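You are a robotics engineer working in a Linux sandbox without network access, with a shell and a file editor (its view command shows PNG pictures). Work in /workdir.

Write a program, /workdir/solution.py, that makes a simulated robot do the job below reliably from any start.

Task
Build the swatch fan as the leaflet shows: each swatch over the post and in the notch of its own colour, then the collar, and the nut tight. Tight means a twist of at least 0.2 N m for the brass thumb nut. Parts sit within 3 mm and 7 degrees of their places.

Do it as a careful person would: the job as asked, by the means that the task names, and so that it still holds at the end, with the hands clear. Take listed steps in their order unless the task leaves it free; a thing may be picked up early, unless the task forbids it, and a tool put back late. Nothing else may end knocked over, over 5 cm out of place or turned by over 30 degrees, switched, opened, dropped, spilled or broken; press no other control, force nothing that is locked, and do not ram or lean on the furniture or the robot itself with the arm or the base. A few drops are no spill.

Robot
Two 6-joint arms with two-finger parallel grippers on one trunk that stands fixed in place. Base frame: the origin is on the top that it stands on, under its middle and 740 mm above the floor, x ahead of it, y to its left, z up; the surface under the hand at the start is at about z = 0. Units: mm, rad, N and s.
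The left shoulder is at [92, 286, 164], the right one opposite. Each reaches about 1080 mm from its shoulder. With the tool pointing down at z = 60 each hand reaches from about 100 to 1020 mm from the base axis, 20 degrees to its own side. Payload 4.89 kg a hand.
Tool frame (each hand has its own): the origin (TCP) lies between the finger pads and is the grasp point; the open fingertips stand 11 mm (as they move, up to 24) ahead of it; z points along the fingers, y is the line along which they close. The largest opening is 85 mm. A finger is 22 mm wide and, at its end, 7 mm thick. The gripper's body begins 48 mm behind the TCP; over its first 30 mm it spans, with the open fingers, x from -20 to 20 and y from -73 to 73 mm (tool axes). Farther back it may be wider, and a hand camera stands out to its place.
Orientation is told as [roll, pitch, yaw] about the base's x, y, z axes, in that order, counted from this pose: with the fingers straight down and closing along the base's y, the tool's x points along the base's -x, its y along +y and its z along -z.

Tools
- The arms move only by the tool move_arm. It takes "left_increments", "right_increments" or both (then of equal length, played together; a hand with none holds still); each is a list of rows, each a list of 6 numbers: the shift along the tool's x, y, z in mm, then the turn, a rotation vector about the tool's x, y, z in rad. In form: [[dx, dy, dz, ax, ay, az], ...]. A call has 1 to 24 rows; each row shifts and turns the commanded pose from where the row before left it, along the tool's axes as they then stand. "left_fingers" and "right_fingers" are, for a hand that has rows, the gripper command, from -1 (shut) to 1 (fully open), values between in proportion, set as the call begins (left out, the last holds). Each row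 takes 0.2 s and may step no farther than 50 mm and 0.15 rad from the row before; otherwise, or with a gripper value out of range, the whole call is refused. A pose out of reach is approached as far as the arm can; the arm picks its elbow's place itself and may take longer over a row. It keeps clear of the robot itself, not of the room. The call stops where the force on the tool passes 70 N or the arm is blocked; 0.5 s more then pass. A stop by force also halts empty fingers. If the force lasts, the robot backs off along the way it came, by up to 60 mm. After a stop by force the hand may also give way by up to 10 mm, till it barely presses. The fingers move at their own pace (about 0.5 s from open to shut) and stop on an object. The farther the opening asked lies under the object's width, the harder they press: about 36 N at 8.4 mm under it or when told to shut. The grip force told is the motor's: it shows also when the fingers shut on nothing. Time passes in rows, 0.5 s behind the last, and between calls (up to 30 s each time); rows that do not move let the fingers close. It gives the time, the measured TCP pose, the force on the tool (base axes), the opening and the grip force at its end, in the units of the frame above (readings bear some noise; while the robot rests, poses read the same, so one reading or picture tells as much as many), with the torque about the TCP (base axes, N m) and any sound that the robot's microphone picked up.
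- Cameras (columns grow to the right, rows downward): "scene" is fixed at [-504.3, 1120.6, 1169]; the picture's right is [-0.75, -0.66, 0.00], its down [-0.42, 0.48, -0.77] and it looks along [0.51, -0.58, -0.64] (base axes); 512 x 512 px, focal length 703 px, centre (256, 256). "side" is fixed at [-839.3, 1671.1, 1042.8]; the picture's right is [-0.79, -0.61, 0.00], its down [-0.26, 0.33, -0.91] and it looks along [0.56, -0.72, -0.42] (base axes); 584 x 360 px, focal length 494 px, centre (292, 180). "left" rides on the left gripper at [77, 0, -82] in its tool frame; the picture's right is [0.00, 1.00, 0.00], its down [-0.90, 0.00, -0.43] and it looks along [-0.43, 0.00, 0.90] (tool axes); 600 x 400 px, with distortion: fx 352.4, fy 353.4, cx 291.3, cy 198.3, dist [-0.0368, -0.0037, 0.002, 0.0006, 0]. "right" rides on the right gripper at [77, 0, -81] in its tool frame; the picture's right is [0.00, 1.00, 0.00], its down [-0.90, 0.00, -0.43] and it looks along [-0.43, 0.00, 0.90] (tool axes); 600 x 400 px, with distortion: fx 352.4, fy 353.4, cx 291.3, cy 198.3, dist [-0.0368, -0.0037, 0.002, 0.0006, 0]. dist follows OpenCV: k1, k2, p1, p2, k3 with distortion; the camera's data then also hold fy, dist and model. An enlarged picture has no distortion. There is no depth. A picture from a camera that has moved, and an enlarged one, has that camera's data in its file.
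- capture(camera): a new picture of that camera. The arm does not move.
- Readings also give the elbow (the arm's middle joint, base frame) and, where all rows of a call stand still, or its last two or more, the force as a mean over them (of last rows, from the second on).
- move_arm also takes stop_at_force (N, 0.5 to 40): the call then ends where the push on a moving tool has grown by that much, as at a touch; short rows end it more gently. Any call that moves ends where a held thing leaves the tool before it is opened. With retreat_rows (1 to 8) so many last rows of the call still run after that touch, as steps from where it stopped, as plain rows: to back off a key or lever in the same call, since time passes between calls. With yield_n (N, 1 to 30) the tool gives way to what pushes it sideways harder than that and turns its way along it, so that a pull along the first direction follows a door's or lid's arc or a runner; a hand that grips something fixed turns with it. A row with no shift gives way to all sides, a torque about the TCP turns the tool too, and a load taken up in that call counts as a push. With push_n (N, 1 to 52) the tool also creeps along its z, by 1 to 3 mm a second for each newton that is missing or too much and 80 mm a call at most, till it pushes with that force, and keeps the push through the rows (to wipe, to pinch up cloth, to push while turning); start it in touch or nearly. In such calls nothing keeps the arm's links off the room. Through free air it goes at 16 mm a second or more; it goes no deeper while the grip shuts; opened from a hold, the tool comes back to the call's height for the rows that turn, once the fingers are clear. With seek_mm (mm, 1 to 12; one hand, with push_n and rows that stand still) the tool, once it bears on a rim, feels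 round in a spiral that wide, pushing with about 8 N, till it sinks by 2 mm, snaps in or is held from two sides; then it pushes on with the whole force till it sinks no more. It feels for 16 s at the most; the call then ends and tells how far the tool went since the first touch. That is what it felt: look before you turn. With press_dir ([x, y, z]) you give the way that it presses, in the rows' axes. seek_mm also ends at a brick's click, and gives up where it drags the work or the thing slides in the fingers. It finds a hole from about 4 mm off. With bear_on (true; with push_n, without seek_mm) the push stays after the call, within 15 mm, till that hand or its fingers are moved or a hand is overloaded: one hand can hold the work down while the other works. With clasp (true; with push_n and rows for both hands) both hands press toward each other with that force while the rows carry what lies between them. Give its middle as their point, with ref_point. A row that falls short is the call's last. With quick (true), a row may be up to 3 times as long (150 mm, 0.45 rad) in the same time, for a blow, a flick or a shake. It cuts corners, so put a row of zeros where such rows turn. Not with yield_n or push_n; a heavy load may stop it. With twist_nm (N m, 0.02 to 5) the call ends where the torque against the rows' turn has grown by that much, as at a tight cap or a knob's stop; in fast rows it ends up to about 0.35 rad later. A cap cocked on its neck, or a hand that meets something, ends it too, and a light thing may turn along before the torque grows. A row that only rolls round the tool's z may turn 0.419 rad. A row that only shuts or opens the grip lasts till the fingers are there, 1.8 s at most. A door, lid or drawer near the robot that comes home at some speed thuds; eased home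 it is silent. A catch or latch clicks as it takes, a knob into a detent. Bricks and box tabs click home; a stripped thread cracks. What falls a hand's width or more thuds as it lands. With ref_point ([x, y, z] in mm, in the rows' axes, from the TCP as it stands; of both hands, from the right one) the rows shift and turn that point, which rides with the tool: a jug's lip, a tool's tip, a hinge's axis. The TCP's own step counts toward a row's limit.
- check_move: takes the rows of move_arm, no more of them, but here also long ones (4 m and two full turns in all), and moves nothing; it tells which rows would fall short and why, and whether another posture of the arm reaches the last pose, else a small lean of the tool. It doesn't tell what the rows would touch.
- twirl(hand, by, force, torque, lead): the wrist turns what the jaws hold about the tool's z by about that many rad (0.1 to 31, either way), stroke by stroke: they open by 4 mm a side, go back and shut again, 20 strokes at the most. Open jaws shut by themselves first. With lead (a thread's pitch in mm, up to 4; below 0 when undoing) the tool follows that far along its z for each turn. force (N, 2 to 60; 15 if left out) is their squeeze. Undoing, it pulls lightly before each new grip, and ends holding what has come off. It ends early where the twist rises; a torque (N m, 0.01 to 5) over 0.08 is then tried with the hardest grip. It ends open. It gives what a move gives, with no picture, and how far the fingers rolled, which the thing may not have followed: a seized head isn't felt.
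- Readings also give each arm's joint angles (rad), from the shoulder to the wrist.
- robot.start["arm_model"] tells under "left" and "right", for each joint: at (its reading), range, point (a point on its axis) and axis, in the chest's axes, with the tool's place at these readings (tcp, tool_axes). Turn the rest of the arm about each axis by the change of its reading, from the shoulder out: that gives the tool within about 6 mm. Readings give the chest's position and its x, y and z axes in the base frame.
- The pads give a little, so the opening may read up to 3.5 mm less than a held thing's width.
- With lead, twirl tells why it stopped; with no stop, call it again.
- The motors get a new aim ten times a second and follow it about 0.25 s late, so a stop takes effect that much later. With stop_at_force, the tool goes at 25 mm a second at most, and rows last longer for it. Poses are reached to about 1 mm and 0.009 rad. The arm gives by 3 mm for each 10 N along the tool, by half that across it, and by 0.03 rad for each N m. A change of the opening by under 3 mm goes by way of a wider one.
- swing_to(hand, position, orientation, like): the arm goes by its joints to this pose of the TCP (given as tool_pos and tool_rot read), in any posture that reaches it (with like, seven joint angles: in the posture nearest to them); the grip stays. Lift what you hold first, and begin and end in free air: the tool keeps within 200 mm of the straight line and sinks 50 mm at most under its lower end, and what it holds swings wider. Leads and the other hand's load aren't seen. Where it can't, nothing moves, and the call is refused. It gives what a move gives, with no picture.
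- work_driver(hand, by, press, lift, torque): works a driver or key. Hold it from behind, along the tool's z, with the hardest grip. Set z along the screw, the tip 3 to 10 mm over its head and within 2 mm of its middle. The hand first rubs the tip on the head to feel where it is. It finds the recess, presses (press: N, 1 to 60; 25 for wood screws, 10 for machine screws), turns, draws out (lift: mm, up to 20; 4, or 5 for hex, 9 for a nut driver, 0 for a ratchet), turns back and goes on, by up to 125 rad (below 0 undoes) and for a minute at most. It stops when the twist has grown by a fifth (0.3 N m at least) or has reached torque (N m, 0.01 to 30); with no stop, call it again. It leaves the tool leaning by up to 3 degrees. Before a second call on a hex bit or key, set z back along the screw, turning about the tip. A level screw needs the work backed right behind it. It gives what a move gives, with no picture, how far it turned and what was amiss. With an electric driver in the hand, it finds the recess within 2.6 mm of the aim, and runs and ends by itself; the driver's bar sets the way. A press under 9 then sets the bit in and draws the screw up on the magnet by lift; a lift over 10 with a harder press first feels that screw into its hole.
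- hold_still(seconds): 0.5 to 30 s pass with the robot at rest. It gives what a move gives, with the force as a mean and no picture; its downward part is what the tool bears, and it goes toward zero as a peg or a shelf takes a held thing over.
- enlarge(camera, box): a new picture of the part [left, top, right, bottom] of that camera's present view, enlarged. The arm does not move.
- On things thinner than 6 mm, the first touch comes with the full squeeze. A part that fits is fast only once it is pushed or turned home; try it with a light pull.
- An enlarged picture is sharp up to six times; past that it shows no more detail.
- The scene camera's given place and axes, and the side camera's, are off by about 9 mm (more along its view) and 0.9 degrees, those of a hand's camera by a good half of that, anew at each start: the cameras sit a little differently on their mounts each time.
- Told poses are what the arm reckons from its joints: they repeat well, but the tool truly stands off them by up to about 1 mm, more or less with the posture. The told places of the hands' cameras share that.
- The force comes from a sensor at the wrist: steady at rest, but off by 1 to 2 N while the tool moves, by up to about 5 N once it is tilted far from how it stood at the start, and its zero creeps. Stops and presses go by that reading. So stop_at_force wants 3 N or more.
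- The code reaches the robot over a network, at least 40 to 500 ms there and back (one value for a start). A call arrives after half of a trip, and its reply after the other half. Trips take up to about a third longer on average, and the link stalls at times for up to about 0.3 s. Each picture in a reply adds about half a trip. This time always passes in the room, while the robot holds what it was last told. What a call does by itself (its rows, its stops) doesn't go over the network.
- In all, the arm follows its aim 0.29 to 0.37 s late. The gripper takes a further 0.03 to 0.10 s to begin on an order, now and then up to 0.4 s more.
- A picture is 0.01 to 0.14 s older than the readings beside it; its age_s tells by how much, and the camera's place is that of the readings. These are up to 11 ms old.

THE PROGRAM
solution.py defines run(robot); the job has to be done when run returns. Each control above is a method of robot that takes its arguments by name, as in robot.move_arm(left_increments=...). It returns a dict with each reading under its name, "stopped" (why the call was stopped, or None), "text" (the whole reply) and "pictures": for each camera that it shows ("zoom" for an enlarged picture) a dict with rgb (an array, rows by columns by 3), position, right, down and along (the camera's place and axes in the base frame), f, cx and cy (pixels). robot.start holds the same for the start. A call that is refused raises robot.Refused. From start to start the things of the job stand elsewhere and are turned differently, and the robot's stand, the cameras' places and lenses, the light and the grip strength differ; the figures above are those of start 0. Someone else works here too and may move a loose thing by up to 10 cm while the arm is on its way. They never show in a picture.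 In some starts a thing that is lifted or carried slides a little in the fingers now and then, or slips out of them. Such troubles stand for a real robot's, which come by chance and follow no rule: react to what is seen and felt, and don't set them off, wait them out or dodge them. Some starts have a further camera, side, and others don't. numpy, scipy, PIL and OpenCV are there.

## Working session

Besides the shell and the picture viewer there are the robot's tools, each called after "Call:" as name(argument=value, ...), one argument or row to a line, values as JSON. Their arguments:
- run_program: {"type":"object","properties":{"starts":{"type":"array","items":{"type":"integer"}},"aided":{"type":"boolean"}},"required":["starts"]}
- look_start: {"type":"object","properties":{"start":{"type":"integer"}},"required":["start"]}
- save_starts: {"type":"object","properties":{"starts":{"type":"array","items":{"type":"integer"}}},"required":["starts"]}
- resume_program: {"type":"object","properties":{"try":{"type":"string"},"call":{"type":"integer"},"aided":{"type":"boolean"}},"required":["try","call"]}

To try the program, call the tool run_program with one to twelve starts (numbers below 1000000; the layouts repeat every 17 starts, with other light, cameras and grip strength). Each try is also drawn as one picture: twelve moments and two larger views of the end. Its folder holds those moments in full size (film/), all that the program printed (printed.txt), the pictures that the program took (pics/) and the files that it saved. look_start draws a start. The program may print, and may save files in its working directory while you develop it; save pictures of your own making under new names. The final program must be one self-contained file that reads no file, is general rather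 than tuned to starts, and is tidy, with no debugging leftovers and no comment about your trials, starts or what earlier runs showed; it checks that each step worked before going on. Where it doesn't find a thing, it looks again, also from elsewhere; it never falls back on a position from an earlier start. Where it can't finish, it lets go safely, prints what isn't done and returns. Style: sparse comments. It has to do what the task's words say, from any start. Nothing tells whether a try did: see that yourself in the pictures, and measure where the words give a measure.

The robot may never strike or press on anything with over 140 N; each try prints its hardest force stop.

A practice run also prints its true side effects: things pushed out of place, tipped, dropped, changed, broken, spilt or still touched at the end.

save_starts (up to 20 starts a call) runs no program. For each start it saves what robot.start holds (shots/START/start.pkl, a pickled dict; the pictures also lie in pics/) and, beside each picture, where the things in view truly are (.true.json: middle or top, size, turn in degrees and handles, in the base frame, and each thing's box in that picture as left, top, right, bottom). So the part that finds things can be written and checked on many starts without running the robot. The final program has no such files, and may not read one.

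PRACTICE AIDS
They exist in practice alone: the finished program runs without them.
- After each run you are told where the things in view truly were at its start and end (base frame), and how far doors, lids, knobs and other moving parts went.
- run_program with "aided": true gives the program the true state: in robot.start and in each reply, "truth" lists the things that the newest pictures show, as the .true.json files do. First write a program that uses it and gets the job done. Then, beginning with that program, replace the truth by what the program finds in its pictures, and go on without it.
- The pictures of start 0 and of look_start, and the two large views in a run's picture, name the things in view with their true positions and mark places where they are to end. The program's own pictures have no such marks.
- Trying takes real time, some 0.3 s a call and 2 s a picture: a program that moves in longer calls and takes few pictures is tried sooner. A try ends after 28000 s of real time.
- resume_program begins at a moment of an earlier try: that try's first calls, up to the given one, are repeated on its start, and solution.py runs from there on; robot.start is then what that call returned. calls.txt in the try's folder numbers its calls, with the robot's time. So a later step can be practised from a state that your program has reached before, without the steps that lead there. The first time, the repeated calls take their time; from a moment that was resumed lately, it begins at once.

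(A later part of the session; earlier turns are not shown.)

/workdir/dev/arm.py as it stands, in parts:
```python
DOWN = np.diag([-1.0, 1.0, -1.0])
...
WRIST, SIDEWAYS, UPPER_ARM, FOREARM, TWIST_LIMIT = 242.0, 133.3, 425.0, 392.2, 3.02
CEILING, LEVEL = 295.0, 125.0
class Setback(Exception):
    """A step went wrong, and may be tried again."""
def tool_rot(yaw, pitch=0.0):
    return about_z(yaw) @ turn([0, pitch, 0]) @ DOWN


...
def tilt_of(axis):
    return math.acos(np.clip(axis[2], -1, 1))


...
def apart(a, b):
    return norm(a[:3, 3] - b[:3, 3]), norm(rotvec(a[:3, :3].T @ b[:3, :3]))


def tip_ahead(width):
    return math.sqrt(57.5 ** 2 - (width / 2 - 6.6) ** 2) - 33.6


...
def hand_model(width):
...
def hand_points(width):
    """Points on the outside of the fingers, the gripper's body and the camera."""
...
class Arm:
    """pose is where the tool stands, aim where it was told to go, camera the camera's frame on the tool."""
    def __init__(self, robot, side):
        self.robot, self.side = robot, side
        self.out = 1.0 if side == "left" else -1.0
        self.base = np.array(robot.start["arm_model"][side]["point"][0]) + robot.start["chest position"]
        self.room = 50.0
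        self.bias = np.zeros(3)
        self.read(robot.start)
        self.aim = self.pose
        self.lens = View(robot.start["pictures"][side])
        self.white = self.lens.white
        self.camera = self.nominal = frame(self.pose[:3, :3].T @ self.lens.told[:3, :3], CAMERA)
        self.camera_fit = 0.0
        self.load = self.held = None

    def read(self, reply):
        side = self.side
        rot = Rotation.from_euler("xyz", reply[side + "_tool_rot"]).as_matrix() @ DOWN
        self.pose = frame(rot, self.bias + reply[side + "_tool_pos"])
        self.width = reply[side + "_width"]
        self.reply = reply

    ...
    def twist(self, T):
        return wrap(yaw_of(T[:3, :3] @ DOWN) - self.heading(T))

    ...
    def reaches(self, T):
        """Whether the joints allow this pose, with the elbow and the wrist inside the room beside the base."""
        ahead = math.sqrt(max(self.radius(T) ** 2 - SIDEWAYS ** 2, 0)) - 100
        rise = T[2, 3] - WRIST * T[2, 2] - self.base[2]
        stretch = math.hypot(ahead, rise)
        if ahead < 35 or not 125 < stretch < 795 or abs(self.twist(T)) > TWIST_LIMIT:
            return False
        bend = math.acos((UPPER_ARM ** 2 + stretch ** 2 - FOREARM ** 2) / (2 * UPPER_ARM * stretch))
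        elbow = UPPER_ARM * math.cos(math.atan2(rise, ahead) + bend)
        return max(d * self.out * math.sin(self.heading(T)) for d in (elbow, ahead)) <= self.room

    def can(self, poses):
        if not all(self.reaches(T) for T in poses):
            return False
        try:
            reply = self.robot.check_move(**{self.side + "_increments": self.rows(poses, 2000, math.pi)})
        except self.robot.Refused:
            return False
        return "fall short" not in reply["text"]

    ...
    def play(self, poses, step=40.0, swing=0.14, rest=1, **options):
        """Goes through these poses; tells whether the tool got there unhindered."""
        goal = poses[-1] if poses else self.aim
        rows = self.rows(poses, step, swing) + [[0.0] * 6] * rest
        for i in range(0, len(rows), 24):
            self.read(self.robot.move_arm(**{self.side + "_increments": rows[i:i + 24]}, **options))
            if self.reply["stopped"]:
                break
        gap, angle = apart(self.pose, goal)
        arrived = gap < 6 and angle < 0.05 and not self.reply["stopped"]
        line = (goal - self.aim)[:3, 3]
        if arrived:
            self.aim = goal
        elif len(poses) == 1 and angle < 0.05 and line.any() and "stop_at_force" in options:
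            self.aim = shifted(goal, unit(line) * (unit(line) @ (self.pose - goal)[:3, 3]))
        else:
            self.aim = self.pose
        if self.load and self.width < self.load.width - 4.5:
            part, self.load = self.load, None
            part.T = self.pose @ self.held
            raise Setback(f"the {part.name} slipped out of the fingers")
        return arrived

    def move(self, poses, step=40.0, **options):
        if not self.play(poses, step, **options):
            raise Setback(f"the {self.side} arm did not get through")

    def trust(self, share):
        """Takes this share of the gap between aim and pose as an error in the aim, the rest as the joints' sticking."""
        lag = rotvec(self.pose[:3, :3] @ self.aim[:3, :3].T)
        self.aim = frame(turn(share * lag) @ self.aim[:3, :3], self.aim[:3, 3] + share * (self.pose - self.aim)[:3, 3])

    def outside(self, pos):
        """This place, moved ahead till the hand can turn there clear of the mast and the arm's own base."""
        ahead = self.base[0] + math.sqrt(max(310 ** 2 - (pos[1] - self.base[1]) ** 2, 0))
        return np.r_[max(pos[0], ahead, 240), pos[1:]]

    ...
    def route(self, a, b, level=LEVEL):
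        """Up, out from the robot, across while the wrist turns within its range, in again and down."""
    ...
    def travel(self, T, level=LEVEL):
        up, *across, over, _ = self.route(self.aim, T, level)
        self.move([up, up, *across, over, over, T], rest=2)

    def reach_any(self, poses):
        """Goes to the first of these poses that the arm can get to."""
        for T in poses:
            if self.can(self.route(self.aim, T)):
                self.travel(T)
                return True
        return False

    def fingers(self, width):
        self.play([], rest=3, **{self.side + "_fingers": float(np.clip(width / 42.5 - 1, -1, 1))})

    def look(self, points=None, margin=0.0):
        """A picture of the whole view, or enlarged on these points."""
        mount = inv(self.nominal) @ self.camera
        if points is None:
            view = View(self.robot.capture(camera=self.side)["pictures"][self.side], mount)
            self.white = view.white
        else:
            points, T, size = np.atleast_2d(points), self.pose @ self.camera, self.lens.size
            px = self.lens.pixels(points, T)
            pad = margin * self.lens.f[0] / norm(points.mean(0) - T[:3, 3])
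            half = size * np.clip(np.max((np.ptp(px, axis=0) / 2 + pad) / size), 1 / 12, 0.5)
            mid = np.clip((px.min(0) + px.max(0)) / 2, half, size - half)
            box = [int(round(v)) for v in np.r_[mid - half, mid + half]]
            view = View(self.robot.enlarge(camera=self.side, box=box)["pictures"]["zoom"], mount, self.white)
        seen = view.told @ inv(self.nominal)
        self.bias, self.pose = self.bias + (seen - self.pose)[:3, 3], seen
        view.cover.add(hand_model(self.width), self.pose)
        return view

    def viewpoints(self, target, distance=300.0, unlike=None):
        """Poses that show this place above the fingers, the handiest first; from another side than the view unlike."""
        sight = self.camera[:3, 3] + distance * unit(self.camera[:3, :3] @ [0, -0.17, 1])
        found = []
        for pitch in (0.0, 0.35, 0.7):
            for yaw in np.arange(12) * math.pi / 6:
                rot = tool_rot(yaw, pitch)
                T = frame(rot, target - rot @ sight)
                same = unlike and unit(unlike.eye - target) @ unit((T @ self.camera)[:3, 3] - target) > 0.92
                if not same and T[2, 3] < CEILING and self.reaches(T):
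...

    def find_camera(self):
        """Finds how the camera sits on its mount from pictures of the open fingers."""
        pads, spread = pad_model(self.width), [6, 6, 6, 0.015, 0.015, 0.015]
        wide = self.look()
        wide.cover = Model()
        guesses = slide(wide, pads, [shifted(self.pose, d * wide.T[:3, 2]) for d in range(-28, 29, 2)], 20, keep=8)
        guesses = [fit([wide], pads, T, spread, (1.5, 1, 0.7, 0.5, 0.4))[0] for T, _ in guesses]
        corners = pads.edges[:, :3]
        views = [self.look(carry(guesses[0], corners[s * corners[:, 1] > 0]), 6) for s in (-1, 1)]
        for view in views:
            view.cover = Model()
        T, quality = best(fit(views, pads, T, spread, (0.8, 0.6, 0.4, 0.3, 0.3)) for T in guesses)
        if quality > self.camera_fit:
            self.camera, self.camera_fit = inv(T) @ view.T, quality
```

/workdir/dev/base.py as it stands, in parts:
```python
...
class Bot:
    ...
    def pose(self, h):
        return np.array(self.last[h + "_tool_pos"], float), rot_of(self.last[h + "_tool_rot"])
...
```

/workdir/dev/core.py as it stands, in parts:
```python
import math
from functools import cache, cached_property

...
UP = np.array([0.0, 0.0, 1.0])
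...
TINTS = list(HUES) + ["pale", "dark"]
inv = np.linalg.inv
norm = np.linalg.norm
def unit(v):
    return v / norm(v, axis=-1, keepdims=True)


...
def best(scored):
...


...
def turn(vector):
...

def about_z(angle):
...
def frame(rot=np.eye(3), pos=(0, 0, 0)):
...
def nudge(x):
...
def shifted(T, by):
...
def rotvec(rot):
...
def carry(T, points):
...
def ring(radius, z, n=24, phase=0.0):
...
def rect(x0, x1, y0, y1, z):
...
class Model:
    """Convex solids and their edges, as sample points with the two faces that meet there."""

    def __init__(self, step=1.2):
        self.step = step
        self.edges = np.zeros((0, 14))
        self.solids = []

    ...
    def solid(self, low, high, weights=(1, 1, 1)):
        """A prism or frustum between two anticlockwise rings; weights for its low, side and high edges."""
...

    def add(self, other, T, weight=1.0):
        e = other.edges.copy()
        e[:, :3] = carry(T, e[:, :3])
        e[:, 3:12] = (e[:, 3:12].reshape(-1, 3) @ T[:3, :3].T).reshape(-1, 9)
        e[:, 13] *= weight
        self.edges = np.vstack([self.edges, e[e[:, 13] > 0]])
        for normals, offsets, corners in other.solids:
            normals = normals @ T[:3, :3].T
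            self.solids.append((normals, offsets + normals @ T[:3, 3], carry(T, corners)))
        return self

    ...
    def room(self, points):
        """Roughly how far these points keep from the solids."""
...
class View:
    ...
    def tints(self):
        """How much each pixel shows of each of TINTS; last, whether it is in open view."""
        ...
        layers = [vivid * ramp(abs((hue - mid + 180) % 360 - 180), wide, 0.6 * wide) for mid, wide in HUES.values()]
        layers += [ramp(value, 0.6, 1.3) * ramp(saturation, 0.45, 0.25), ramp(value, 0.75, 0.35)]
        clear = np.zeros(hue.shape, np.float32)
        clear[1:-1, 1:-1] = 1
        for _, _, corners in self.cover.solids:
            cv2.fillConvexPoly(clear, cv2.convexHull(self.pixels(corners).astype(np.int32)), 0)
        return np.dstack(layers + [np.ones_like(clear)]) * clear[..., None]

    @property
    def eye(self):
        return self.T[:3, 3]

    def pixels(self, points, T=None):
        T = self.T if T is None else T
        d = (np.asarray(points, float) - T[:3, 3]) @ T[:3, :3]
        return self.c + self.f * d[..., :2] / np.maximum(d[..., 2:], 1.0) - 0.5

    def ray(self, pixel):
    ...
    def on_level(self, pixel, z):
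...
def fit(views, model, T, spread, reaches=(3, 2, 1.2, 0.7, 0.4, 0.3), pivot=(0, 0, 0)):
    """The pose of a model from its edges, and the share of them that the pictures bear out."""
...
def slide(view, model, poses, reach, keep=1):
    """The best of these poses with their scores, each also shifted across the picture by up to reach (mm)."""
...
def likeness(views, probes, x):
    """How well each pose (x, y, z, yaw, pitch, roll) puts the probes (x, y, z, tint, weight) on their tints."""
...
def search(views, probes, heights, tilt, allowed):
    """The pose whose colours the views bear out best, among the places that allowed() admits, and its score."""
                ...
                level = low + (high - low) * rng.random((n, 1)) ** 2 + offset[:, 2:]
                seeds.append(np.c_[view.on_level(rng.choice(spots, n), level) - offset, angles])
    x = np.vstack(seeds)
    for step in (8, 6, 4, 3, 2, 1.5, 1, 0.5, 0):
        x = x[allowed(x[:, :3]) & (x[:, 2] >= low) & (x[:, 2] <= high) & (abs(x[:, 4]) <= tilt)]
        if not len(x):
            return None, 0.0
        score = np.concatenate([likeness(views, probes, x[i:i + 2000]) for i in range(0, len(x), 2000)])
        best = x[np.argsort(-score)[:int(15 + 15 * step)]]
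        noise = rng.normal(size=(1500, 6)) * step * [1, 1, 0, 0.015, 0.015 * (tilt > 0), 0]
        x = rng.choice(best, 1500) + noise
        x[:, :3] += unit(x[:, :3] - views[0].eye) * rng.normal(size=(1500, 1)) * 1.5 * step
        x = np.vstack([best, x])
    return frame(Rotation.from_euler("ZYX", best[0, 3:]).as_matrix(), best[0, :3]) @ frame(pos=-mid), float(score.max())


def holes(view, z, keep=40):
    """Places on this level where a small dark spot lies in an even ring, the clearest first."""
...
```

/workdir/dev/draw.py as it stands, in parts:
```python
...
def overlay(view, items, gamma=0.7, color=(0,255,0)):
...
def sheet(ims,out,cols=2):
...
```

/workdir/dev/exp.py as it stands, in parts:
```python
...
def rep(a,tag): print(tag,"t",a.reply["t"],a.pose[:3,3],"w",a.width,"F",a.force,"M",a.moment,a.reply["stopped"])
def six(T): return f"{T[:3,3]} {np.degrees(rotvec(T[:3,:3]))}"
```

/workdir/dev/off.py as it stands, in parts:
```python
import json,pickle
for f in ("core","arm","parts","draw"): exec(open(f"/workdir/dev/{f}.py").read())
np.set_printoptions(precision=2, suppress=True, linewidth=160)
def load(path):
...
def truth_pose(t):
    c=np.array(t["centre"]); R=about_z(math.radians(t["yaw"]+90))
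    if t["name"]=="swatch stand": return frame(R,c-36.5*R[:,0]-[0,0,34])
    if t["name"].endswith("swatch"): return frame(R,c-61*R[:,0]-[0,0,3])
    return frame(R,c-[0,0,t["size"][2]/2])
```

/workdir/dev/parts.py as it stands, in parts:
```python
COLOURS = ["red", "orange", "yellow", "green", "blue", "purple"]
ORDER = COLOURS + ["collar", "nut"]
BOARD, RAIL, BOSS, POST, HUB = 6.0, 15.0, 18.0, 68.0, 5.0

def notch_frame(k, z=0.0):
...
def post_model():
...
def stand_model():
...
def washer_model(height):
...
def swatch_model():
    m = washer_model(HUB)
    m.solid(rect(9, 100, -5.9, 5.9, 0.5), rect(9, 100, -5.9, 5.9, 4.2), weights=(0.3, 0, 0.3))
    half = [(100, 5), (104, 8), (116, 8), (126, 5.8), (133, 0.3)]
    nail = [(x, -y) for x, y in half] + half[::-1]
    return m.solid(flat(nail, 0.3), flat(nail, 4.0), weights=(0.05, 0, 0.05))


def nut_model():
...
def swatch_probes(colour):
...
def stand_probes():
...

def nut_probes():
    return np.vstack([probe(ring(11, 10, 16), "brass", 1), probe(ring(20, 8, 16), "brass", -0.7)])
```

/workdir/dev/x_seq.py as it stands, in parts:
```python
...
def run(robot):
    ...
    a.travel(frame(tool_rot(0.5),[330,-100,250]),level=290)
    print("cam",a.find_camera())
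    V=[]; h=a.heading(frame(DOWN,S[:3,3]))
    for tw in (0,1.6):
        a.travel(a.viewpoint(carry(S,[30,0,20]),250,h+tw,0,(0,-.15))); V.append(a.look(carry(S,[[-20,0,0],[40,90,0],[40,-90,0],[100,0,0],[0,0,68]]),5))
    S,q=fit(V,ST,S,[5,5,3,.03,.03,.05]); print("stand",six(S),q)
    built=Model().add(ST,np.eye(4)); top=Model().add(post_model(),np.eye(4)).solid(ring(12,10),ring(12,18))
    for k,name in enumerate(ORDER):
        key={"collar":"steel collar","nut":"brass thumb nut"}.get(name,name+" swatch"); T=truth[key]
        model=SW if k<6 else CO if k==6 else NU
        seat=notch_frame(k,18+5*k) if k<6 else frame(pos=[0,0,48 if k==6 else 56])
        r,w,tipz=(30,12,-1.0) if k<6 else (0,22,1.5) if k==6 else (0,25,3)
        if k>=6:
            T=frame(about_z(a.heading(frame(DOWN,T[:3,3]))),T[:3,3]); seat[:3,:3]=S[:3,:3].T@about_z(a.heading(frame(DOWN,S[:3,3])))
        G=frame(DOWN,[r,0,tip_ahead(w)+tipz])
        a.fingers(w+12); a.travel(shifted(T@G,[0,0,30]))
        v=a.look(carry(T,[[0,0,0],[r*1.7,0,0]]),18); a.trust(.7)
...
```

View /workdir/start0/pics/000_side.png

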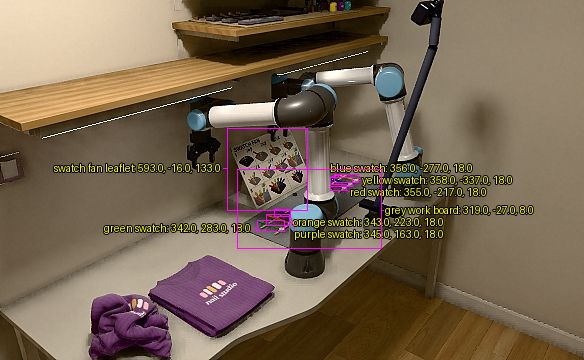

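```bash
cd /workdir && python3 - <<'E'
import re
p="dev/core.py"; s=open(p).read()
s=s.replace("import math\nfrom functools","import copy\nimport math\nfrom functools")
s=s.replace('''    def add(self, other, T, weight=1.0):''','''    def add(self, other, T=np.eye(4), weight=1.0):''')
s=s.replace('''    @property
    def eye(self):''','''    def among(self, scene):
        view = copy.copy(self)
        view.cover = Model().add(self.cover).add(scene)
        return view

    @property
    def eye(self):''')
s=s.replace('''        best = x[np.argsort(-score)[:int(15 + 15 * step)]]''','''        top = x[np.argsort(-score)[:int(15 + 15 * step)]]''')
s=s.replace("x = rng.choice(best, 1500) + noise","x = rng.choice(top, 1500) + noise").replace("x = np.vstack([best, x])","x = np.vstack([top, x])")
s=s.replace('''best[0, 3:]).as_matrix(), best[0, :3])''','''top[0, 3:]).as_matrix(), top[0, :3])''')
open(p,"w").write(s)

p="dev/arm.py"; s=open(p).read()
s=s.replace('''        self.room = 50.0
''','''        self.room, self.front = 50.0, 400.0
''')
s=s.replace('''        self.camera_fit = 0.0
''','''        self.camera_fit, self.camera_wanted = 0.0, 0.9
''')
s=s.replace('''        """Whether the joints allow this pose, with the elbow and the wrist inside the room beside the base."""
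''','''        """Whether the joints allow this pose, with the arm in the room beside its base and the hand over the work."""
        if np.max(carry(T, hand_points(40)) @ [1, 0, -0.5]) > self.front:
            return False
''')
s=s.replace('''        """This place, moved ahead till the hand can turn there clear of the mast and the arm's own base."""''','''        """This place, moved to where the hand can turn clear of the mast, the arm's base and what stands ahead."""''')
s=s.replace("np.r_[max(pos[0], ahead, 240), pos[1:]]","np.r_[max(min(pos[0], self.front - 90), ahead, 240), pos[1:]]")
s=s.replace('''    def fingers(self, width):''','''    def berths(self):
        """Poses out of the other arm's way."""
        found = []
        for heading in self.out * np.array([0.5, 1.3, 0.25, 0.0]):
            ways = [(r, heading - self.out * math.asin(SIDEWAYS / r)) for r in (420, 350)]
            poses = [frame(tool_rot(heading), np.r_[(self.base + r * about_z(a)[:, 0])[:2], 250]) for r, a in ways]
            found += [T for T in poses if self.reaches(T)][:1]
        return found

    def park(self, choice=0):
        berths = self.berths()
        berths = berths[choice:] + berths[:choice]
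        if berths and apart(self.aim, berths[0])[0] > 5:
            self.reach_any(berths)

    def rise(self, axis):
        if self.aim[2, 3] < LEVEL - 1:
            self.move([shifted(self.aim, axis * (LEVEL - self.aim[2, 3]))], step=12)

    def fingers(self, width):''')
s=s.replace('''        view.cover.add(hand_model(self.width), self.pose)
        return view
''','''        view.cover.add(hand_model(self.width), self.pose)
        return view

    def ready(self):
        """Opens an empty hand for a look, and learns the camera's mount till that is known well."""
        if not self.load:
            if self.width < 80:
                self.fingers(85)
            if self.camera_fit < self.camera_wanted:
                self.camera_wanted -= 0.015
                self.find_camera()
''')
open(p,"w").write(s)

p="dev/parts.py"; s=open(p).read()
s=s.replace('''ORDER = COLOURS + ["collar", "nut"]\n''','')
s=s.replace("half = [(100, 5), (104, 8), (116, 8), (126, 5.8), (133, 0.3)]","half = [(97.5, 5), (101, 7.7), (106, 8.3), (116, 8.1), (122, 7), (127, 4.9), (132, 0.9)]")
s=s.replace("rect(9, 100, -5.9, 5.9, 0.5), rect(9, 100, -5.9, 5.9, 4.2)","rect(9, 98, -5.9, 5.9, 0.5), rect(9, 98, -5.9, 5.9, 4.2)")
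s=s[:s.index("\n\ndef nut_probes")]
s="\n\n"+s
open(p,"w").write(s)
E
cat > dev/things.py <<'E'


class Thing:
    """T is where it was last seen; outline is what a close-up of it has to show."""

    spread = np.array([4, 4, 4, 0.05, 0.05, 0.05])
    pivot = (0, 0, 0)
    yaws = [0.0]
    sure = 0.35

    def __init__(self, name, model, outline):
        self.name, self.model, self.outline = name, model, np.array(outline, float)
        self.T = None
        self.ruled_out = []

    def points(self):
        return carry(self.T, self.outline)

    def spot(self, views, allowed, taken):
        """Its rough pose from its colours, or None."""
        T, score = best(search(views, self.probes, heights, tilt, allowed) for heights, tilt in self.lies)
        return T if score > 0.55 else None

    def guesses(self, views):
        T = self.spot(views, lambda p: norm(p - self.points().mean(0), axis=-1) < 90, [])
        return [] if T is None else [P for P, _ in slide(views[-1], self.model, depths(views[-1], T, 12), 6, keep=3)] + [T]

    def resembles(self, views, T):
        return True

    def near(self, views, T, spread, reach=4.0):
        """Its pose and the quality of the fit, where it is known to within reach (mm)."""
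        slid = slide(views[-1], self.model, [T @ frame(about_z(yaw)) for yaw in self.yaws], reach)
        return best(fit(views, self.model, P, spread, (2, 1.2, 0.7, 0.4, 0.3), self.pivot) for P in [T] + [P for P, _ in slid])

    def match(self, views, scene):
        """Its pose in these close-ups and the quality of the fit, 0 where it is not in them."""
        among = [view.among(scene) for view in views]
        T, quality = self.near(among, self.T, self.spread)
        if quality < self.sure + 0.15 or not self.resembles(views, T):
            fits = [fit(among, self.model, P, self.spread, pivot=self.pivot) for P in self.guesses(views)]
            T, quality = best(f for f in fits + [(T, quality)] if self.resembles(views, f[0]))
        for x in np.random.default_rng(0).normal(size=(8, 6)) * self.spread * 0.4:
            if 0 < quality < self.sure + 0.15:
                start = T @ frame(pos=self.pivot) @ nudge(x) @ frame(pos=-np.array(self.pivot))
                T, quality = best([(T, quality), fit(among, self.model, start, self.spread, pivot=self.pivot)])
        return T, quality


def depths(view, T, span):
    return [shifted(T, d * unit(T[:3, 3] - view.eye)) for d in np.arange(-span, span + 1, 6)]


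class Stand(Thing):
    spread = np.array([4, 4, 4, 0.03, 0.03, 0.04])
    pivot = (35, 0, 20)
    lies = [((-1, 8), 0)]
    sure = 0.22

    def __init__(self):
        super().__init__("stand", stand_model(), [(-30, 0, 0), (43, 95, 0), (43, -95, 0), (105, 0, 0), (0, 0, POST)])
        self.probes = stand_probes()
        self.top = post_model().solid(ring(12, 10), ring(12, BOSS))

    def take(self, part):
        self.model.add(part.model, part.seat)
        self.top = post_model().add(part.model, part.seat)


class Part(Thing):
    """A grip pinches it at one of pinches, with the fingertips depth beyond; seat is its place on the stand."""

    def grips(self):
        """Tool poses in its own frame, each with how awkward it is."""
        for i, pinch in enumerate(self.pinches):
            for yaw in self.grip_yaws:
                for lean in (0.0, 0.25, -0.25, 0.5, -0.5, 0.75, -0.75):
                    grip = frame(tool_rot(yaw, lean), pinch) @ frame(pos=[0, 0, self.depth - tip_ahead(self.width)])
                    tool = (self.T @ grip)[:3, :3]
                    yield grip, 2 * i + 6 * abs(lean) + 8 * max(0, tilt_of(-tool[:, 2]) - 0.3) + 10 * abs(tool[2, 1])


class Swatch(Part):
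    width, depth = 12.0, 3.3
    pinches = [(r, 0, 2.3) for r in (30, 42, 54, 20)]
    grip_yaws, seat_yaws = [0.0, math.pi], [0.0]
    pivot = (30, 0, 2)
    spread = np.array([4, 4, 4, 0.1, 0.05, 0.05])
    lies = [((0, 20), 0.15), ((0, 75), 0.7)]

    def __init__(self, k):
        super().__init__(COLOURS[k] + " swatch", swatch_model(), [(-11, 0, 0), (133, 0, 0)])
        self.probes, self.seat = swatch_probes(COLOURS[k]), notch_frame(k, BOSS + HUB * k)

    def resembles(self, views, T):
        x = np.r_[T[:3, 3], Rotation.from_matrix(T[:3, :3]).as_euler("ZYX")]
        return likeness(views, self.probes, x[None])[0] > 0.25

    def sits(self, off):
        hub, stem = carry(off, [(0, 0, 0), (77, 0, 0)])
        return norm(hub[:2]) < 2 and abs(hub[2]) < 2.5 and abs(stem[1]) < 2 and abs(stem[2]) < 2.5


class Washer(Part):
    """The collar or the nut: round, with a hole through its middle."""

    grip_yaws = seat_yaws = list(np.arange(12) * math.pi / 6)

    def __init__(self, name, model, height):
        super().__init__(name, model, ring(13, height / 2, 4))
        self.height, self.pivot = height, (0, 0, height / 2)

    def stances(self, top):
        leans = [np.zeros(3)] + list(ring(0.65, 0, 8))
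        return [frame(turn(lean), top) @ frame(pos=[0, 0, -self.height]) for lean in leans]

    def brass(self, view, T):
        u, v = np.clip(view.pixels(carry(T, ring(8, self.height))), 0, view.size - 1).astype(int).T
        return view.tints[v, u, TINTS.index("brass")].mean()

    def spot(self, views, allowed, taken):
        found = []
        for view in views:
            for place in holes(view, BOARD + self.height):
                known = [view.on_level(view.pixels(p), place[2]) for p in taken + self.ruled_out]
                if allowed(place) and all(norm(p - place) > 16 for p in known):
                    for T, score in slide(view, self.model, self.stances(place), 2):
                        found.append((T, score + self.shine * self.brass(view, T)))
        T, score = best(found)
        return T if score > 0.28 else None

    def guesses(self, views):
        top = frame(pos=carry(self.T, (0, 0, self.height)))
        return [P for view in views
                for P, _ in slide(view, self.model, [T for at in depths(view, top, 48) for T in self.stances(at[:3, 3])], 14, 5)]

    def sits(self, off):
        return norm(off[:2, 3]) < 2 and self.sunk < off[2, 3] < 2.2 and tilt_of(off[:3, 2]) < 0.14


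class Collar(Washer):
    width, depth, pinches = 22.0, 2.5, [(0, 0, 4)]
    spread = np.array([4, 4, 4, 0.08, 0.08, 1e-4])
    seat, sunk, shine = frame(pos=[0, 0, BOSS + 6 * HUB]), -2.5, -0.3

    def __init__(self):
        super().__init__("collar", washer_model(8), 8.0)


class Nut(Washer):
    width, depth, pinches = 25.0, 5.5, [(0, 0, 8.5)]
    spread = np.array([4, 4, 4, 0.08, 0.08, 0.3])
    yaws = list(np.radians([0, 5, 10, 15, -10, -5]))
    seat, sunk, shine = frame(pos=[0, 0, 62]), -8.5, 0.3

    def __init__(self):
        super().__init__("nut", nut_model(), 13.0)
E
cat > dev/job.py <<'E'


class Job:
    def __init__(self, robot):
        self.arms = [Arm(robot, side) for side in ("left", "right")]
        self.stand, self.collar, self.nut = Stand(), Collar(), Nut()
        self.swatches = [Swatch(k) for k in range(len(COLOURS))]
        self.loose = self.swatches + [self.collar, self.nut]
        self.seen = np.zeros((0, 3))
        self.homes = []
        self.active = self.arms[1]

    def known(self, *without):
        return [t for t in [self.stand] + self.loose if t.T is not None and t not in without]

    def scene(self, *without):
        scene = Model()
        for thing in self.known(*without):
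            if not any(arm.load is thing for arm in self.arms):
                scene.add(thing.model, thing.T, 0)
        return scene

    def bound(self, things):
        """Widens the room for the arms to where things of the job have been seen."""
        self.seen = np.vstack([self.seen] + [thing.points() for thing in things])
        for arm, spare in zip(self.arms, (500, 200)):
            arm.front = self.seen[:, 0].max() + 15
            arm.room = max(5.0, np.max(arm.out * (self.seen[:, 1] - arm.base[1])) + spare)

    def use(self, arm, berth=0):
        self.arms[arm is self.arms[0]].park(berth)
        self.active = arm

    def by_handiness(self, y):
        return sorted(self.arms, key=lambda arm: -arm.out * y - 100 * (arm is self.active) - 2000 * bool(arm.load))

    def draw_back(self):
        for arm in sorted(self.arms, key=lambda arm: arm.out * arm.pose[1, 3]):
            x, y, z = arm.pose[:3, 3]
            arm.play([frame(arm.pose[:3, :3], [at, y, min(z, CEILING)]) for at in (x, min(x, 350))])
            arm.park()

    def survey(self, things, attempt=0):
        """Looks over the work top for these things, going on outward as far as things of the job lie."""
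        missing, views, visited = list(things), [], []
        low, high = (f(self.seen[:, 1]) for f in (min, max)) if len(self.seen) else (-350, 350)
        stations = [low + 150, high - 150] if attempt % 2 == 0 else [(low + high) / 2, low + 50, high - 50]
        while stations and missing:
            visited.append(y := stations.pop(0))
            arm = self.arms[bool(y < 0)]
            self.use(arm)
            for x, z, pitch in ((330, 290, 0.0), (280, 265, 0.55)):
                yaws = np.array([0, math.pi / 2 * arm.out * (pitch == 0)])[::1 - 2 * (attempt % 2)]
                if arm.reach_any([frame(tool_rot(yaw, pitch), [x + d, y, z]) for d in (0, 60, 120) for yaw in yaws]):
                    arm.ready()
                    views.append(arm.look())
            if not stations:
                missing = self.find(missing, views)
                ends = [f(self.seen[:, 1]) for f in (min, max)] if len(self.seen) else [-500, 500]
                stations = [y for y in ends if all(abs(y - done) > 100 for done in visited)]

    def find(self, things, views):
        """Sets the rough poses of the things that these views show, and returns the others."""
        missing = []
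        for thing in things:
            washer = isinstance(thing, Washer)
            limit = self.arms[0].front + 70 if washer else 900
            T = None
            if not (washer and any(isinstance(other, Swatch) for other in missing)):
                T = thing.spot(views, lambda p: p[..., 0] < limit, self.holes_taken(thing))
            if T is None:
                missing.append(thing)
            else:
                thing.T = T
                if not washer:
                    self.bound([thing])
        return missing

    def holes_taken(self, thing):
        return [carry(t.T, (0, 0, getattr(t, "height", HUB))) for t in self.known(thing, self.stand)]

    def face(self, thing, unlike=None):
        """Brings a hand's camera to bear on this thing."""
        target = thing.points().mean(0)
        for arm in self.by_handiness(target[1]):
            poses = arm.viewpoints(target, unlike=unlike)
            if poses:
                self.use(arm)
                if arm.reach_any(poses):
                    arm.ready()
                    return arm
        raise Setback(f"no hand gets a view of the {thing.name}")

    def inspect(self, thing, unlike=None):
        """Measures the pose of a thing from two sides; returns the first view, and whether it is there."""
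        arm, scene, last = self.face(thing, unlike), self.scene(thing), thing.T
        views = [arm.look(thing.points(), 25)]
        T, quality = thing.match(views, scene)
        if quality < thing.sure:
            middle = thing.points().mean(0)
            T = thing.spot([arm.look()], lambda p: norm((p - middle)[..., :2], axis=-1) < 170, self.holes_taken(thing))
            if T is not None:
                thing.T = T
                views = [arm.look(thing.points(), 25)]
                T, quality = thing.match(views, scene)
        if quality > 0.7 * thing.sure:
            thing.T = T
            arm = self.face(thing, views[0])
            views.append(arm.look(thing.points(), 25))
            T, quality = thing.match(views, scene)
        thing.T = last
        if len(views) < 2 or quality < thing.sure:
            return views[0], False
        if thing is self.stand:
            for part in self.known(thing):
                if self.at_post(part):
                    part.T = T @ inv(last) @ part.T
        thing.T = T
        self.bound([thing])
        if thing is not self.stand and self.at_post(thing):
            among = [view.among(self.scene(self.stand)) for view in views]
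            S, quality = fit(among, self.stand.model, self.stand.T, [2, 2, 2, 0.002, 0.002, 0.02], pivot=(0, 0, 30))
            self.stand.T = S if quality > self.stand.sure else self.stand.T
        return views[0], True

    def at_post(self, part):
        return norm(carry(inv(self.stand.T), part.T[:3, 3])[:2]) < 12

    def locate(self, thing):
        view = None
        for attempt in range(4):
            if attempt >= 2 or thing.T is None:
                self.survey([thing], attempt)
            if thing.T is not None:
                view, there = self.inspect(thing, view)
                if there:
                    return
                thing.ruled_out += [thing.points().mean(0)] * (attempt > 0)
        thing.ruled_out = []
        raise Setback(f"the {thing.name} is nowhere to be seen")

    def way_in(self, part, held, yaw):
        """The tool's poses beside the post, over it and at the seat, for a part held so."""
        seat = self.stand.T @ part.seat @ frame(about_z(yaw))
        over = seat @ frame(pos=[0, 0, POST + 8 - part.seat[2, 3]]) @ inv(held)
        hub = held[0, 3]
        aside = [hub - 40, -24, 0] if hub < -10 else [-max(24, 40 - hub), 0, 0]
        shift = over[:3, :3] @ aside
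        return [shifted(over, shift - seat[:3, 2] * (seat[:3, 2] @ shift)), over, seat @ inv(held)]

    def seat_yaws(self, arm, part, held):
        """The turns of the part on the post that this arm's joints allow, the handiest first."""
        if tilt_of(-held[:3, 2]) > 0.3:
            return []
        ways = {yaw: self.way_in(part, held, yaw) for yaw in part.seat_yaws}
        return sorted((yaw for yaw, way in ways.items() if all(map(arm.reaches, way))), key=lambda y: abs(arm.twist(ways[y][0])))

    def seat_yaw(self, arm, part, held):
        for yaw in self.seat_yaws(arm, part, held):
            aside, *rest = self.way_in(part, held, yaw)
            if arm.can(arm.route(arm.aim, aside) + rest):
                return yaw
        return None

    def clearance(self, scene, tool, width, floor):
        points = carry(tool, hand_points(width) - [0, 0, 2])
        return min(scene.room(points), points[:, 2].min() - floor)

    def plan(self, part):
        """An arm and a grip for this part: one that takes it to the post if there is any, else one to relay it."""
        scene, floor = self.scene(part), min(BOARD, part.T[2, 3])
        grips = [(cost + 5 * max(0, -self.clearance(scene, part.T @ grip, part.width + 12, floor)), grip)
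                 for grip, cost in part.grips()]
        for direct, worst in ((True, 8), (False, 40)):
            for arm in self.by_handiness((part.T[1, 3] + self.stand.T[1, 3]) / 2):
                usable = [(cost + 0.3 * abs(arm.twist(part.T @ grip)) + 3 * (grip[0, 0] > 0 and part in self.swatches), grip)
                          for cost, grip in grips if cost < worst and arm.reaches(part.T @ grip)
                          and (not direct or self.seat_yaws(arm, part, inv(grip)))]
                usable = [grip for _, grip in sorted(usable, key=lambda u: u[0])[:14]]
                for berth in range(3 if usable else 0):
                    self.use(arm, berth)
                    for grip in usable:
                        if (arm.can(arm.route(arm.aim, self.hover(part, grip)) + [part.T @ grip])
                                and (not direct or self.seat_yaw(arm, part, inv(grip)) is not None)):
                            return arm, grip
        raise Setback(f"no hand gets at the {part.name}")

    def hover(self, part, grip, back=30.0):
        return part.T @ grip @ frame(pos=[0, 0, -back])

    def pick(self, part):
        arm, grip = self.plan(part)
        arm.fingers(part.width + 12)
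        arm.travel(self.hover(part, grip))
        view = arm.look(carry(part.T, [(0, 0, 0), 1.7 * grip[:3, 3] * [1, 1, 0]]), 20).among(self.scene(part))
        arm.trust(0.7)
        T, quality = part.near([view], part.T, np.minimum(part.spread, [4, 4, 2, 0.01, 0.01, 1]), 10)
        if quality < 0.35:
            raise Setback(f"the {part.name} is no longer where it was")
        part.T = T
        arm.move([self.hover(part, grip, 8)], step=12)
        if not arm.play([part.T @ grip], step=1.5, stop_at_force=4):
            if (inv(arm.pose) @ part.T @ grip)[2, 3] > 2.2:
                raise Setback(f"the fingers met something beside the {part.name}")
            arm.move([arm.aim @ frame(pos=[0, 0, -0.7])])
        held = inv(arm.pose) @ part.T
        arm.fingers(0)
        if abs(arm.width - part.width) > 3:
            arm.fingers(part.width + 12)
            raise Setback(f"the fingers did not get hold of the {part.name}")
        arm.load, arm.held = part, held
        arm.rise(self.stand.T[:3, 2])

    def sight(self, arm, part):
        """Measures, from beside the post, how the part sits in the fingers and just where the post stands."""
        stand = self.stand
        marks = np.vstack([(arm.pose @ arm.held)[:3, 3], carry(stand.T, [(0, 0, POST), part.seat[:3, 3]])])
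        views = [arm.look(), arm.look(marks, 16)]
        arm.trust(0.5)
        spread = np.minimum(part.spread, [3, 1, 2, 0.03, 0.08, 0.03])
        grip = arm.pose @ frame(pos=[0, 0, tip_ahead(part.width) - part.depth])
        starts = [grip @ nudge([0, 0, 0, 0, a, 0]) @ inv(grip) @ arm.pose @ arm.held for a in (0, 0.1, -0.1, 0.25, -0.25)]
        T, quality = part.near(views, starts[0], spread)
        if quality < 0.55:
            T, quality = best([(T, quality)] + [part.near(views, P, spread, 8) for P in starts])
        if quality < 0.3:
            raise Setback(f"the {part.name} is not to be made out in the fingers")
        arm.held = inv(arm.pose) @ T
        views = [view.among(Model().add(part.model, T, 0)) for view in views]
        S, _ = stand.near(views, stand.T, [2, 2, 1, 0.001, 0.001, 0.02])
        S, quality = fit(views[1:], stand.top, S, [1, 1, 0.01, 1e-4, 1e-4, 1e-4], (0.6, 0.4, 0.3, 0.3))
        if quality < 0.25:
            raise Setback("the post is no longer where it was")
        stand.T = S

    def thread(self, arm, part, yaw):
        """Lowers the held part over the post to its seat, with a small wiggle wherever it catches."""
        seat = self.stand.T @ part.seat @ frame(about_z(yaw))

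        def at(z, x=0.0, y=0.0, spin=0.0):
            return seat @ frame(about_z(spin), [x, y, z]) @ inv(arm.held)

        arm.move([at(POST + 4 - part.seat[2, 3])], step=15)
        caught, catches, way = math.inf, 0, 0.0
        while catches < 6:
            free = arm.play([at(-2)], step=0.8, stop_at_force=4)
            x, y, z = (inv(seat) @ arm.pose @ arm.held)[:3, 3]
            if free or z < 1.8:
                return seat
            if z < caught - 2:
                caught, catches, way = z, 0, math.atan2(-y, -x)
            catches += 2 if z + part.seat[2, 3] > POST - 2 else 1
            arm.move([at(z - 0.8, math.cos(way), math.sin(way), 0.012 * (-1) ** catches), at(z - 0.8)], step=0.4, swing=0.005)
            way += 2.1
        raise Setback(f"the {part.name} does not go down the post")

    def let_go(self, arm, T):
        part, arm.load = arm.load, None
        part.T = T
        arm.fingers(part.width + 8)
        arm.rise(self.stand.T[:3, 2])

    def spots(self, part):
        """Free places to lay this part down, in the row where the swatches lay; near the stand first."""
        first, *_, last = sorted(self.homes, key=lambda T: T[1, 3])
        row = [shifted(first, share * (last - first)[:3, 3]) for share in np.linspace(0, 1, 32)]
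        if part not in self.swatches:
            row = [T @ frame(pos=[43, 0, 0]) for T in row]
        scene, body = self.scene(part), np.linspace(*part.outline[[0, len(part.outline) // 2]], 12)
        row = [T for T in row if scene.room(carry(T, body)) > 32]
        return sorted(row, key=lambda T: abs(T[1, 3] - self.stand.T[1, 3]))

    def set_down(self, arm):
        part, scene = arm.load, self.scene()
        for spot in self.spots(part):
            tools = [spot @ frame(about_z(yaw)) @ inv(arm.held) for yaw in part.seat_yaws]
            for tool in sorted(tools, key=lambda T: abs(arm.twist(T))):
                above, below = shifted(tool, 8 * UP), shifted(tool, (-6 - spot[2, 3]) * UP)
                if self.clearance(scene, tool, part.width + 8, spot[2, 3] - 2) > 0 and arm.can(arm.route(arm.aim, above) + [below]):
                    arm.travel(above)
                    arm.play([below], step=1.0, stop_at_force=3)
                    return self.let_go(arm, arm.pose @ arm.held)
        raise Setback(f"there is no place to lay the {part.name} down")

    def deliver(self, arm, part):
        """Takes the held part to its seat, or else lays it down for a better grip; tells which."""
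        yaw = self.seat_yaw(arm, part, arm.held)
        if yaw is not None:
            arm.travel(self.way_in(part, arm.held, yaw)[0])
            self.sight(arm, part)
            if tilt_of(-arm.held[:3, 2]) < 0.3:
                self.let_go(arm, self.thread(arm, part, yaw))
                return True
        self.set_down(arm)
        return False

    def mount(self, part):
        placed, setbacks = False, 0
        for _ in range(14):
            try:
                arm = next((arm for arm in self.arms if arm.load), None)
                if arm and setbacks >= 3:
                    setbacks = 0
                    self.set_down(arm)
                elif arm:
                    self.use(arm, self.berth)
                    placed = self.deliver(arm, part)
                else:
                    self.locate(part)
                    if part.sits(inv(self.stand.T @ part.seat) @ part.T):
                        return
                    if placed:
                        raise Setback(f"the {part.name} does not sit in its place")
                    self.pick(part)
                    setbacks = 0
            except Setback as setback:
                print(setback)
                placed, setbacks = False, setbacks + 1
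                self.active.rise(self.stand.T[:3, 2])
                self.locate(self.stand)
        raise Setback(f"the {part.name} could not be put in its place")

    def build(self):
        self.draw_back()
        self.survey([self.stand] + self.loose)
        self.locate(self.stand)
        self.homes = [part.T for part in self.swatches if part.T is not None]
        for part in self.swatches + [self.collar]:
            self.mount(part)
            self.loose.remove(part)
            self.stand.take(part)
        self.mount(self.nut)


def run(robot):
    job = Job(robot)
    job.build()
E
sed -i 's/        self.arms\[arm is self.arms\[0\]\].park(berth)\n        self.active = arm/X/' dev/job.py
python3 - <<'E'
p="/workdir/dev/job.py"; s=open(p).read()
s=s.replace('''        self.active = arm

    def by_h''','''        self.active, self.berth = arm, berth

    def by_h''')
s=s.replace("        self.active = self.arms[1]\n","        self.active, self.berth = self.arms[1], 0\n")
open(p,"w").write(s)
E
cat > dev/hooks.py <<'E'


# ---- dev hooks ----
import pickle, time, traceback
from PIL import Image
exec(open("/workdir/dev/draw.py").read())
np.set_printoptions(precision=2, suppress=True, linewidth=200)
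DEV = dict(n=0, truth={}, calls=0, t=0.0, job=None)
def six(T): return f"{T[:3,3]} {np.degrees(rotvec(T[:3,:3]))}"
def log(*a): print(f"[{DEV['calls']} {DEV['t']:.0f}s]", *a)
class Spy:
    def __init__(s, r): s.r = r; s.start = r.start; s.Refused = r.Refused
    def __getattr__(s, n):
        def f(**k):
            DEV["calls"] += 1
            o = getattr(s.r, n)(**k)
            DEV["t"] = o.get("t", DEV["t"])
            if n in ("capture", "enlarge"): DEV["truth"].update({t["name"]: t for t in o.get("truth", [])})
            if o.get("stopped") and "force on the tool changed" not in o["stopped"]: log("STOP", n, o["stopped"][:200])
            if n == "check_move" and "fall short" in o["text"] and VERBOSE > 1: log("check", o["text"][:260].replace("\n", " | "))
            return o
        return f
VERBOSE = 1
def err(thing, T):
    key = {"collar": "steel collar", "nut": "brass thumb nut", "stand": "swatch stand"}.get(thing.name, thing.name)
    t = DEV["truth"].get(key)
    if t is None or T is None: return ""
    c = (36.5, 0, 34) if thing.name == "stand" else (61, 0, 3) if "swatch" in thing.name else (0, 0, thing.height / 2)
    return f"err {carry(T, c) - t['centre']}"
def save(views, items, tag):
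    DEV["n"] += 1
    sheet([overlay(v, items) for v in views], f"dbg_{DEV['n']:03d}_{tag.split()[0]}.jpg", len(views))
def wrap_(cls, name):
    def deco(g):
        f = getattr(cls, name)
        setattr(cls, name, lambda *a, **k: g(f, *a, **k))
    return deco
@wrap_(Thing, "match")
def _(f, s, views, scene):
    t0 = time.process_time(); T0 = s.T; T, q = f(s, views, scene)
    save([v.among(scene) for v in views], [(s.model, T0 if T is None else T)], s.name + f"_m{len(views)}")
    log(f"#{DEV['n']} match {s.name} x{len(views)} q={q:.2f}", six(T) if T is not None else None, err(s, T), f"cpu {time.process_time()-t0:.1f}")
    if q < s.sure + 0.1: pickle.dump((s.name, T0, [{k: x for k, x in v.__dict__.items() if k not in ("smooth", "tints", "cover")} | {"solids": v.cover.solids} for v in views], scene.solids), open(f"m_{DEV['n']:03d}.pkl", "wb"))
    return T, q
_near = Thing.near
def near_(s, views, T, spread, reach=4.0):
    P, q = _near(s, views, T, spread, reach)
    who = traceback.extract_stack()[-2].name
    if who in ("pick", "sight", "screw"):
        save(views, [(s.model, P)], s.name.split()[0] + "_" + who); log(f"#{DEV['n']} {who} {s.name} q={q:.2f} moved", six(inv(T) @ P))
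    return P, q
Thing.near = near_
@wrap_(Job, "find")
def _(f, s, things, views):
    t0 = time.process_time(); m = f(s, things, views)
    log("find", len(views), "views; missing", [t.name for t in m], [(t.name, err(t, t.T) or t.T[:3, 3]) for t in things if t not in m], f"cpu {time.process_time()-t0:.1f}"); return m
@wrap_(Arm, "find_camera")
def _(f, s):
    f(s); log("camera", s.side, round(s.camera_fit, 2), six(inv(s.nominal) @ s.camera))
@wrap_(Job, "plan")
def _(f, s, part):
    t0 = time.process_time(); arm, grip = f(s, part); log("plan", part.name, arm.side, "berth", s.berth, six(grip @ frame(DOWN)), f"twist {arm.twist(part.T @ grip):.2f} cpu {time.process_time()-t0:.1f}"); return arm, grip
@wrap_(Arm, "play")
def _(f, s, poses, *a, **k):
    ok = f(s, poses, *a, **k); job = DEV["job"]
    if "stop_at_force" in k and s.load: log("   down", (inv(job.stand.T @ s.load.seat) @ s.pose @ s.held)[:3, 3], "free" if ok else "stop")
    elif not ok: log("   not arrived", s.side, apart(s.pose, poses[-1]) if poses else "", (s.reply["stopped"] or "")[:150])
    return ok
for cls_ in (Swatch, Washer):
    @wrap_(cls_, "sits")
    def _(f, s, off):
        ok = f(s, off)
        if norm(off[:3, 3]) < 25: log("sits", s.name, ok, six(off))
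        return ok
@wrap_(Job, "set_down")
def _(f, s, arm):
    log("set down", arm.load.name, six(arm.held)); return f(s, arm)
@wrap_(Job, "__init__")
def _(f, s, robot):
    f(s, robot); DEV["job"] = s
def dump_state(job, name):
    pickle.dump(dict(things={t.name: t.T for t in [job.stand] + job.swatches + [job.collar, job.nut]}, loose=[t.name for t in job.loose], seen=job.seen, homes=job.homes,
        arms=[{k: getattr(a, k) for k in ("aim", "bias", "camera", "nominal", "camera_fit", "camera_wanted", "room", "front", "white")} for a in job.arms],
        lens=[{k: x for k, x in a.lens.__dict__.items() if k in ("f", "c", "size")} for a in job.arms], active=job.arms.index(job.active), calls=DEV["calls"]), open(name, "wb"))
@wrap_(Job, "mount")
def _(f, s, part):
    log("=====", part.name); dump_state(s, f"state_{part.name.split()[0]}.pkl"); f(s, part)
    if part is s.nut: dump_state(s, "state_screw.pkl")
_run = run
def run(robot):
    _run(Spy(robot)); log("end; cpu", round(time.process_time()))
E
cat > dev/mk.py <<'E'
import sys
parts=["core","arm","parts","things","job"]+(["hooks"] if "-d" in sys.argv else [])+[a for a in sys.argv[1:] if not a.startswith("-")]
s="".join(open(f"/workdir/dev/{p}.py").read() for p in parts)
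open("/workdir/solution.py","w").write(s); compile(s,"solution.py","exec"); print(len(s.splitlines()),"lines")
E
sed -i 's/for f in ("core","arm","parts","draw")/for f in ("core","arm","parts","things","job","draw")/' dev/off.py
python3 dev/mk.py -d
cat > /tmp/t.py <<'E'
exec(open("dev/off.py").read())
import time,sys
class A: front=400;out=1;base=np.zeros(3);load=None
for s in map(int,sys.argv[1:]):
    V,t=survey(s)
    j=Job.__new__(Job); j.arms=[A(),A()]; j.stand,j.collar,j.nut=Stand(),Collar(),Nut(); j.swatches=[Swatch(k) for k in range(6)]; j.loose=j.swatches+[j.collar,j.nut]; j.seen=np.zeros((0,3))
    t0=time.time(); m=j.find([j.stand]+j.loose,V); out=[]
    for th in j.known():
        key={"collar":"steel collar","nut":"brass thumb nut","stand":"swatch stand"}.get(th.name,th.name)
        c=(36.5,0,34) if th.name=="stand" else (61,0,3) if "swatch" in th.name else (0,0,th.height/2)
        out.append(f"{th.name[:3]} {norm(carry(th.T,c)-t[key]['centre']):.0f}/{np.degrees(tilt_of(th.T[:3,2])):.0f}")
    print(s,[x.name for x in m],out,round(time.time()-t0,1))
E
OMP_NUM_THREADS=1 python3 /tmp/t.py 17 18 19 20 21 22 23 24 25 & OMP_NUM_THREADS=1 python3 /tmp/t.py 26 27 28 29 30 31 32 33; wait
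```

```text
1316 lines
26 [] ['sta 4/0', 'red 11/1', 'ora 6/3', 'yel 3/2', 'gre 12/1', 'blu 9/1', 'pur 3/2', 'col 1/0', 'nut 1/0'] 14.8
27 [] ['sta 4/0', 'red 2/3', 'ora 3/3', 'yel 2/2', 'gre 14/6', 'blu 13/3', 'pur 13/2', 'col 6/0', 'nut 6/0'] 16.0
28 [] ['sta 5/0', 'red 55/15', 'ora 3/4', 'yel 27/39', 'gre 4/1', 'blu 56/13', 'pur 1/1', 'col 0/0', 'nut 1/0'] 18.0
29 ['red swatch', 'yellow swatch', 'blue swatch', 'collar', 'nut'] ['sta 6/0', 'ora 8/23', 'gre 14/1', 'pur 4/7'] 9.0
30 [] ['sta 3/0', 'red 11/1', 'ora 6/2', 'yel 4/1', 'gre 3/2', 'blu 18/2', 'pur 2/2', 'col 4/37', 'nut 5/0'] 15.8
31 [] ['sta 3/0', 'red 24/9', 'ora 11/2', 'yel 12/26', 'gre 18/6', 'blu 4/4', 'pur 12/7', 'col 8/0', 'nut 0/0'] 15.7
32 [] ['sta 8/0', 'red 23/5', 'ora 2/1', 'yel 24/33', 'gre 11/1', 'blu 35/10', 'pur 18/22', 'col 212/0', 'nut 2/0'] 17.9
33 [] ['sta 3/0', 'red 10/1', 'ora 6/1', 'yel 23/4', 'gre 10/1', 'blu 21/7', 'pur 2/1', 'col 7/0', 'nut 8/0'] 15.8
17 [] ['sta 4/0', 'red 37/10', 'ora 3/2', 'yel 3/4', 'gre 2/5', 'blu 50/15', 'pur 26/8', 'col 1/0', 'nut 5/0'] 17.4
18 [] ['sta 2/0', 'red 5/1', 'ora 4/1', 'yel 15/4', 'gre 8/7', 'blu 22/10', 'pur 26/7', 'col 4/37', 'nut 2/0'] 19.4
19 [] ['sta 4/0', 'red 13/18', 'ora 2/1', 'yel 4/1', 'gre 1/1', 'blu 11/18', 'pur 3/0', 'col 2/37', 'nut 1/0'] 41.4
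20 [] ['sta 4/0', 'red 4/1', 'ora 12/1', 'yel 5/1', 'gre 3/3', 'blu 28/5', 'pur 9/0', 'col 2/0', 'nut 2/0'] 17.8
21 [] ['sta 4/0', 'red 10/1', 'ora 12/1', 'yel 6/5', 'gre 8/1', 'blu 13/0', 'pur 4/1', 'col 1/0', 'nut 5/37'] 16.2
22 [] ['sta 5/0', 'red 11/0', 'ora 14/1', 'yel 3/2', 'gre 15/1', 'blu 6/2', 'pur 12/7', 'col 1/0', 'nut 6/0'] 12.8
23 [] ['sta 2/0', 'red 4/1', 'ora 8/1', 'yel 26/8', 'gre 11/2', 'blu 31/9', 'pur 14/1', 'col 1/0', 'nut 1/0'] 14.5
24 [] ['sta 4/0', 'red 3/2', 'ora 4/4', 'yel 41/13', 'gre 3/6', 'blu 5/1', 'pur 10/7', 'col 684/0', 'nut 1/0'] 15.6
25 [] ['sta 3/0', 'red 5/2', 'ora 14/0', 'yel 10/29', 'gre 12/1', 'blu 12/1', 'pur 2/1', 'col 1/0', 'nut 1/0'] 14.3
```

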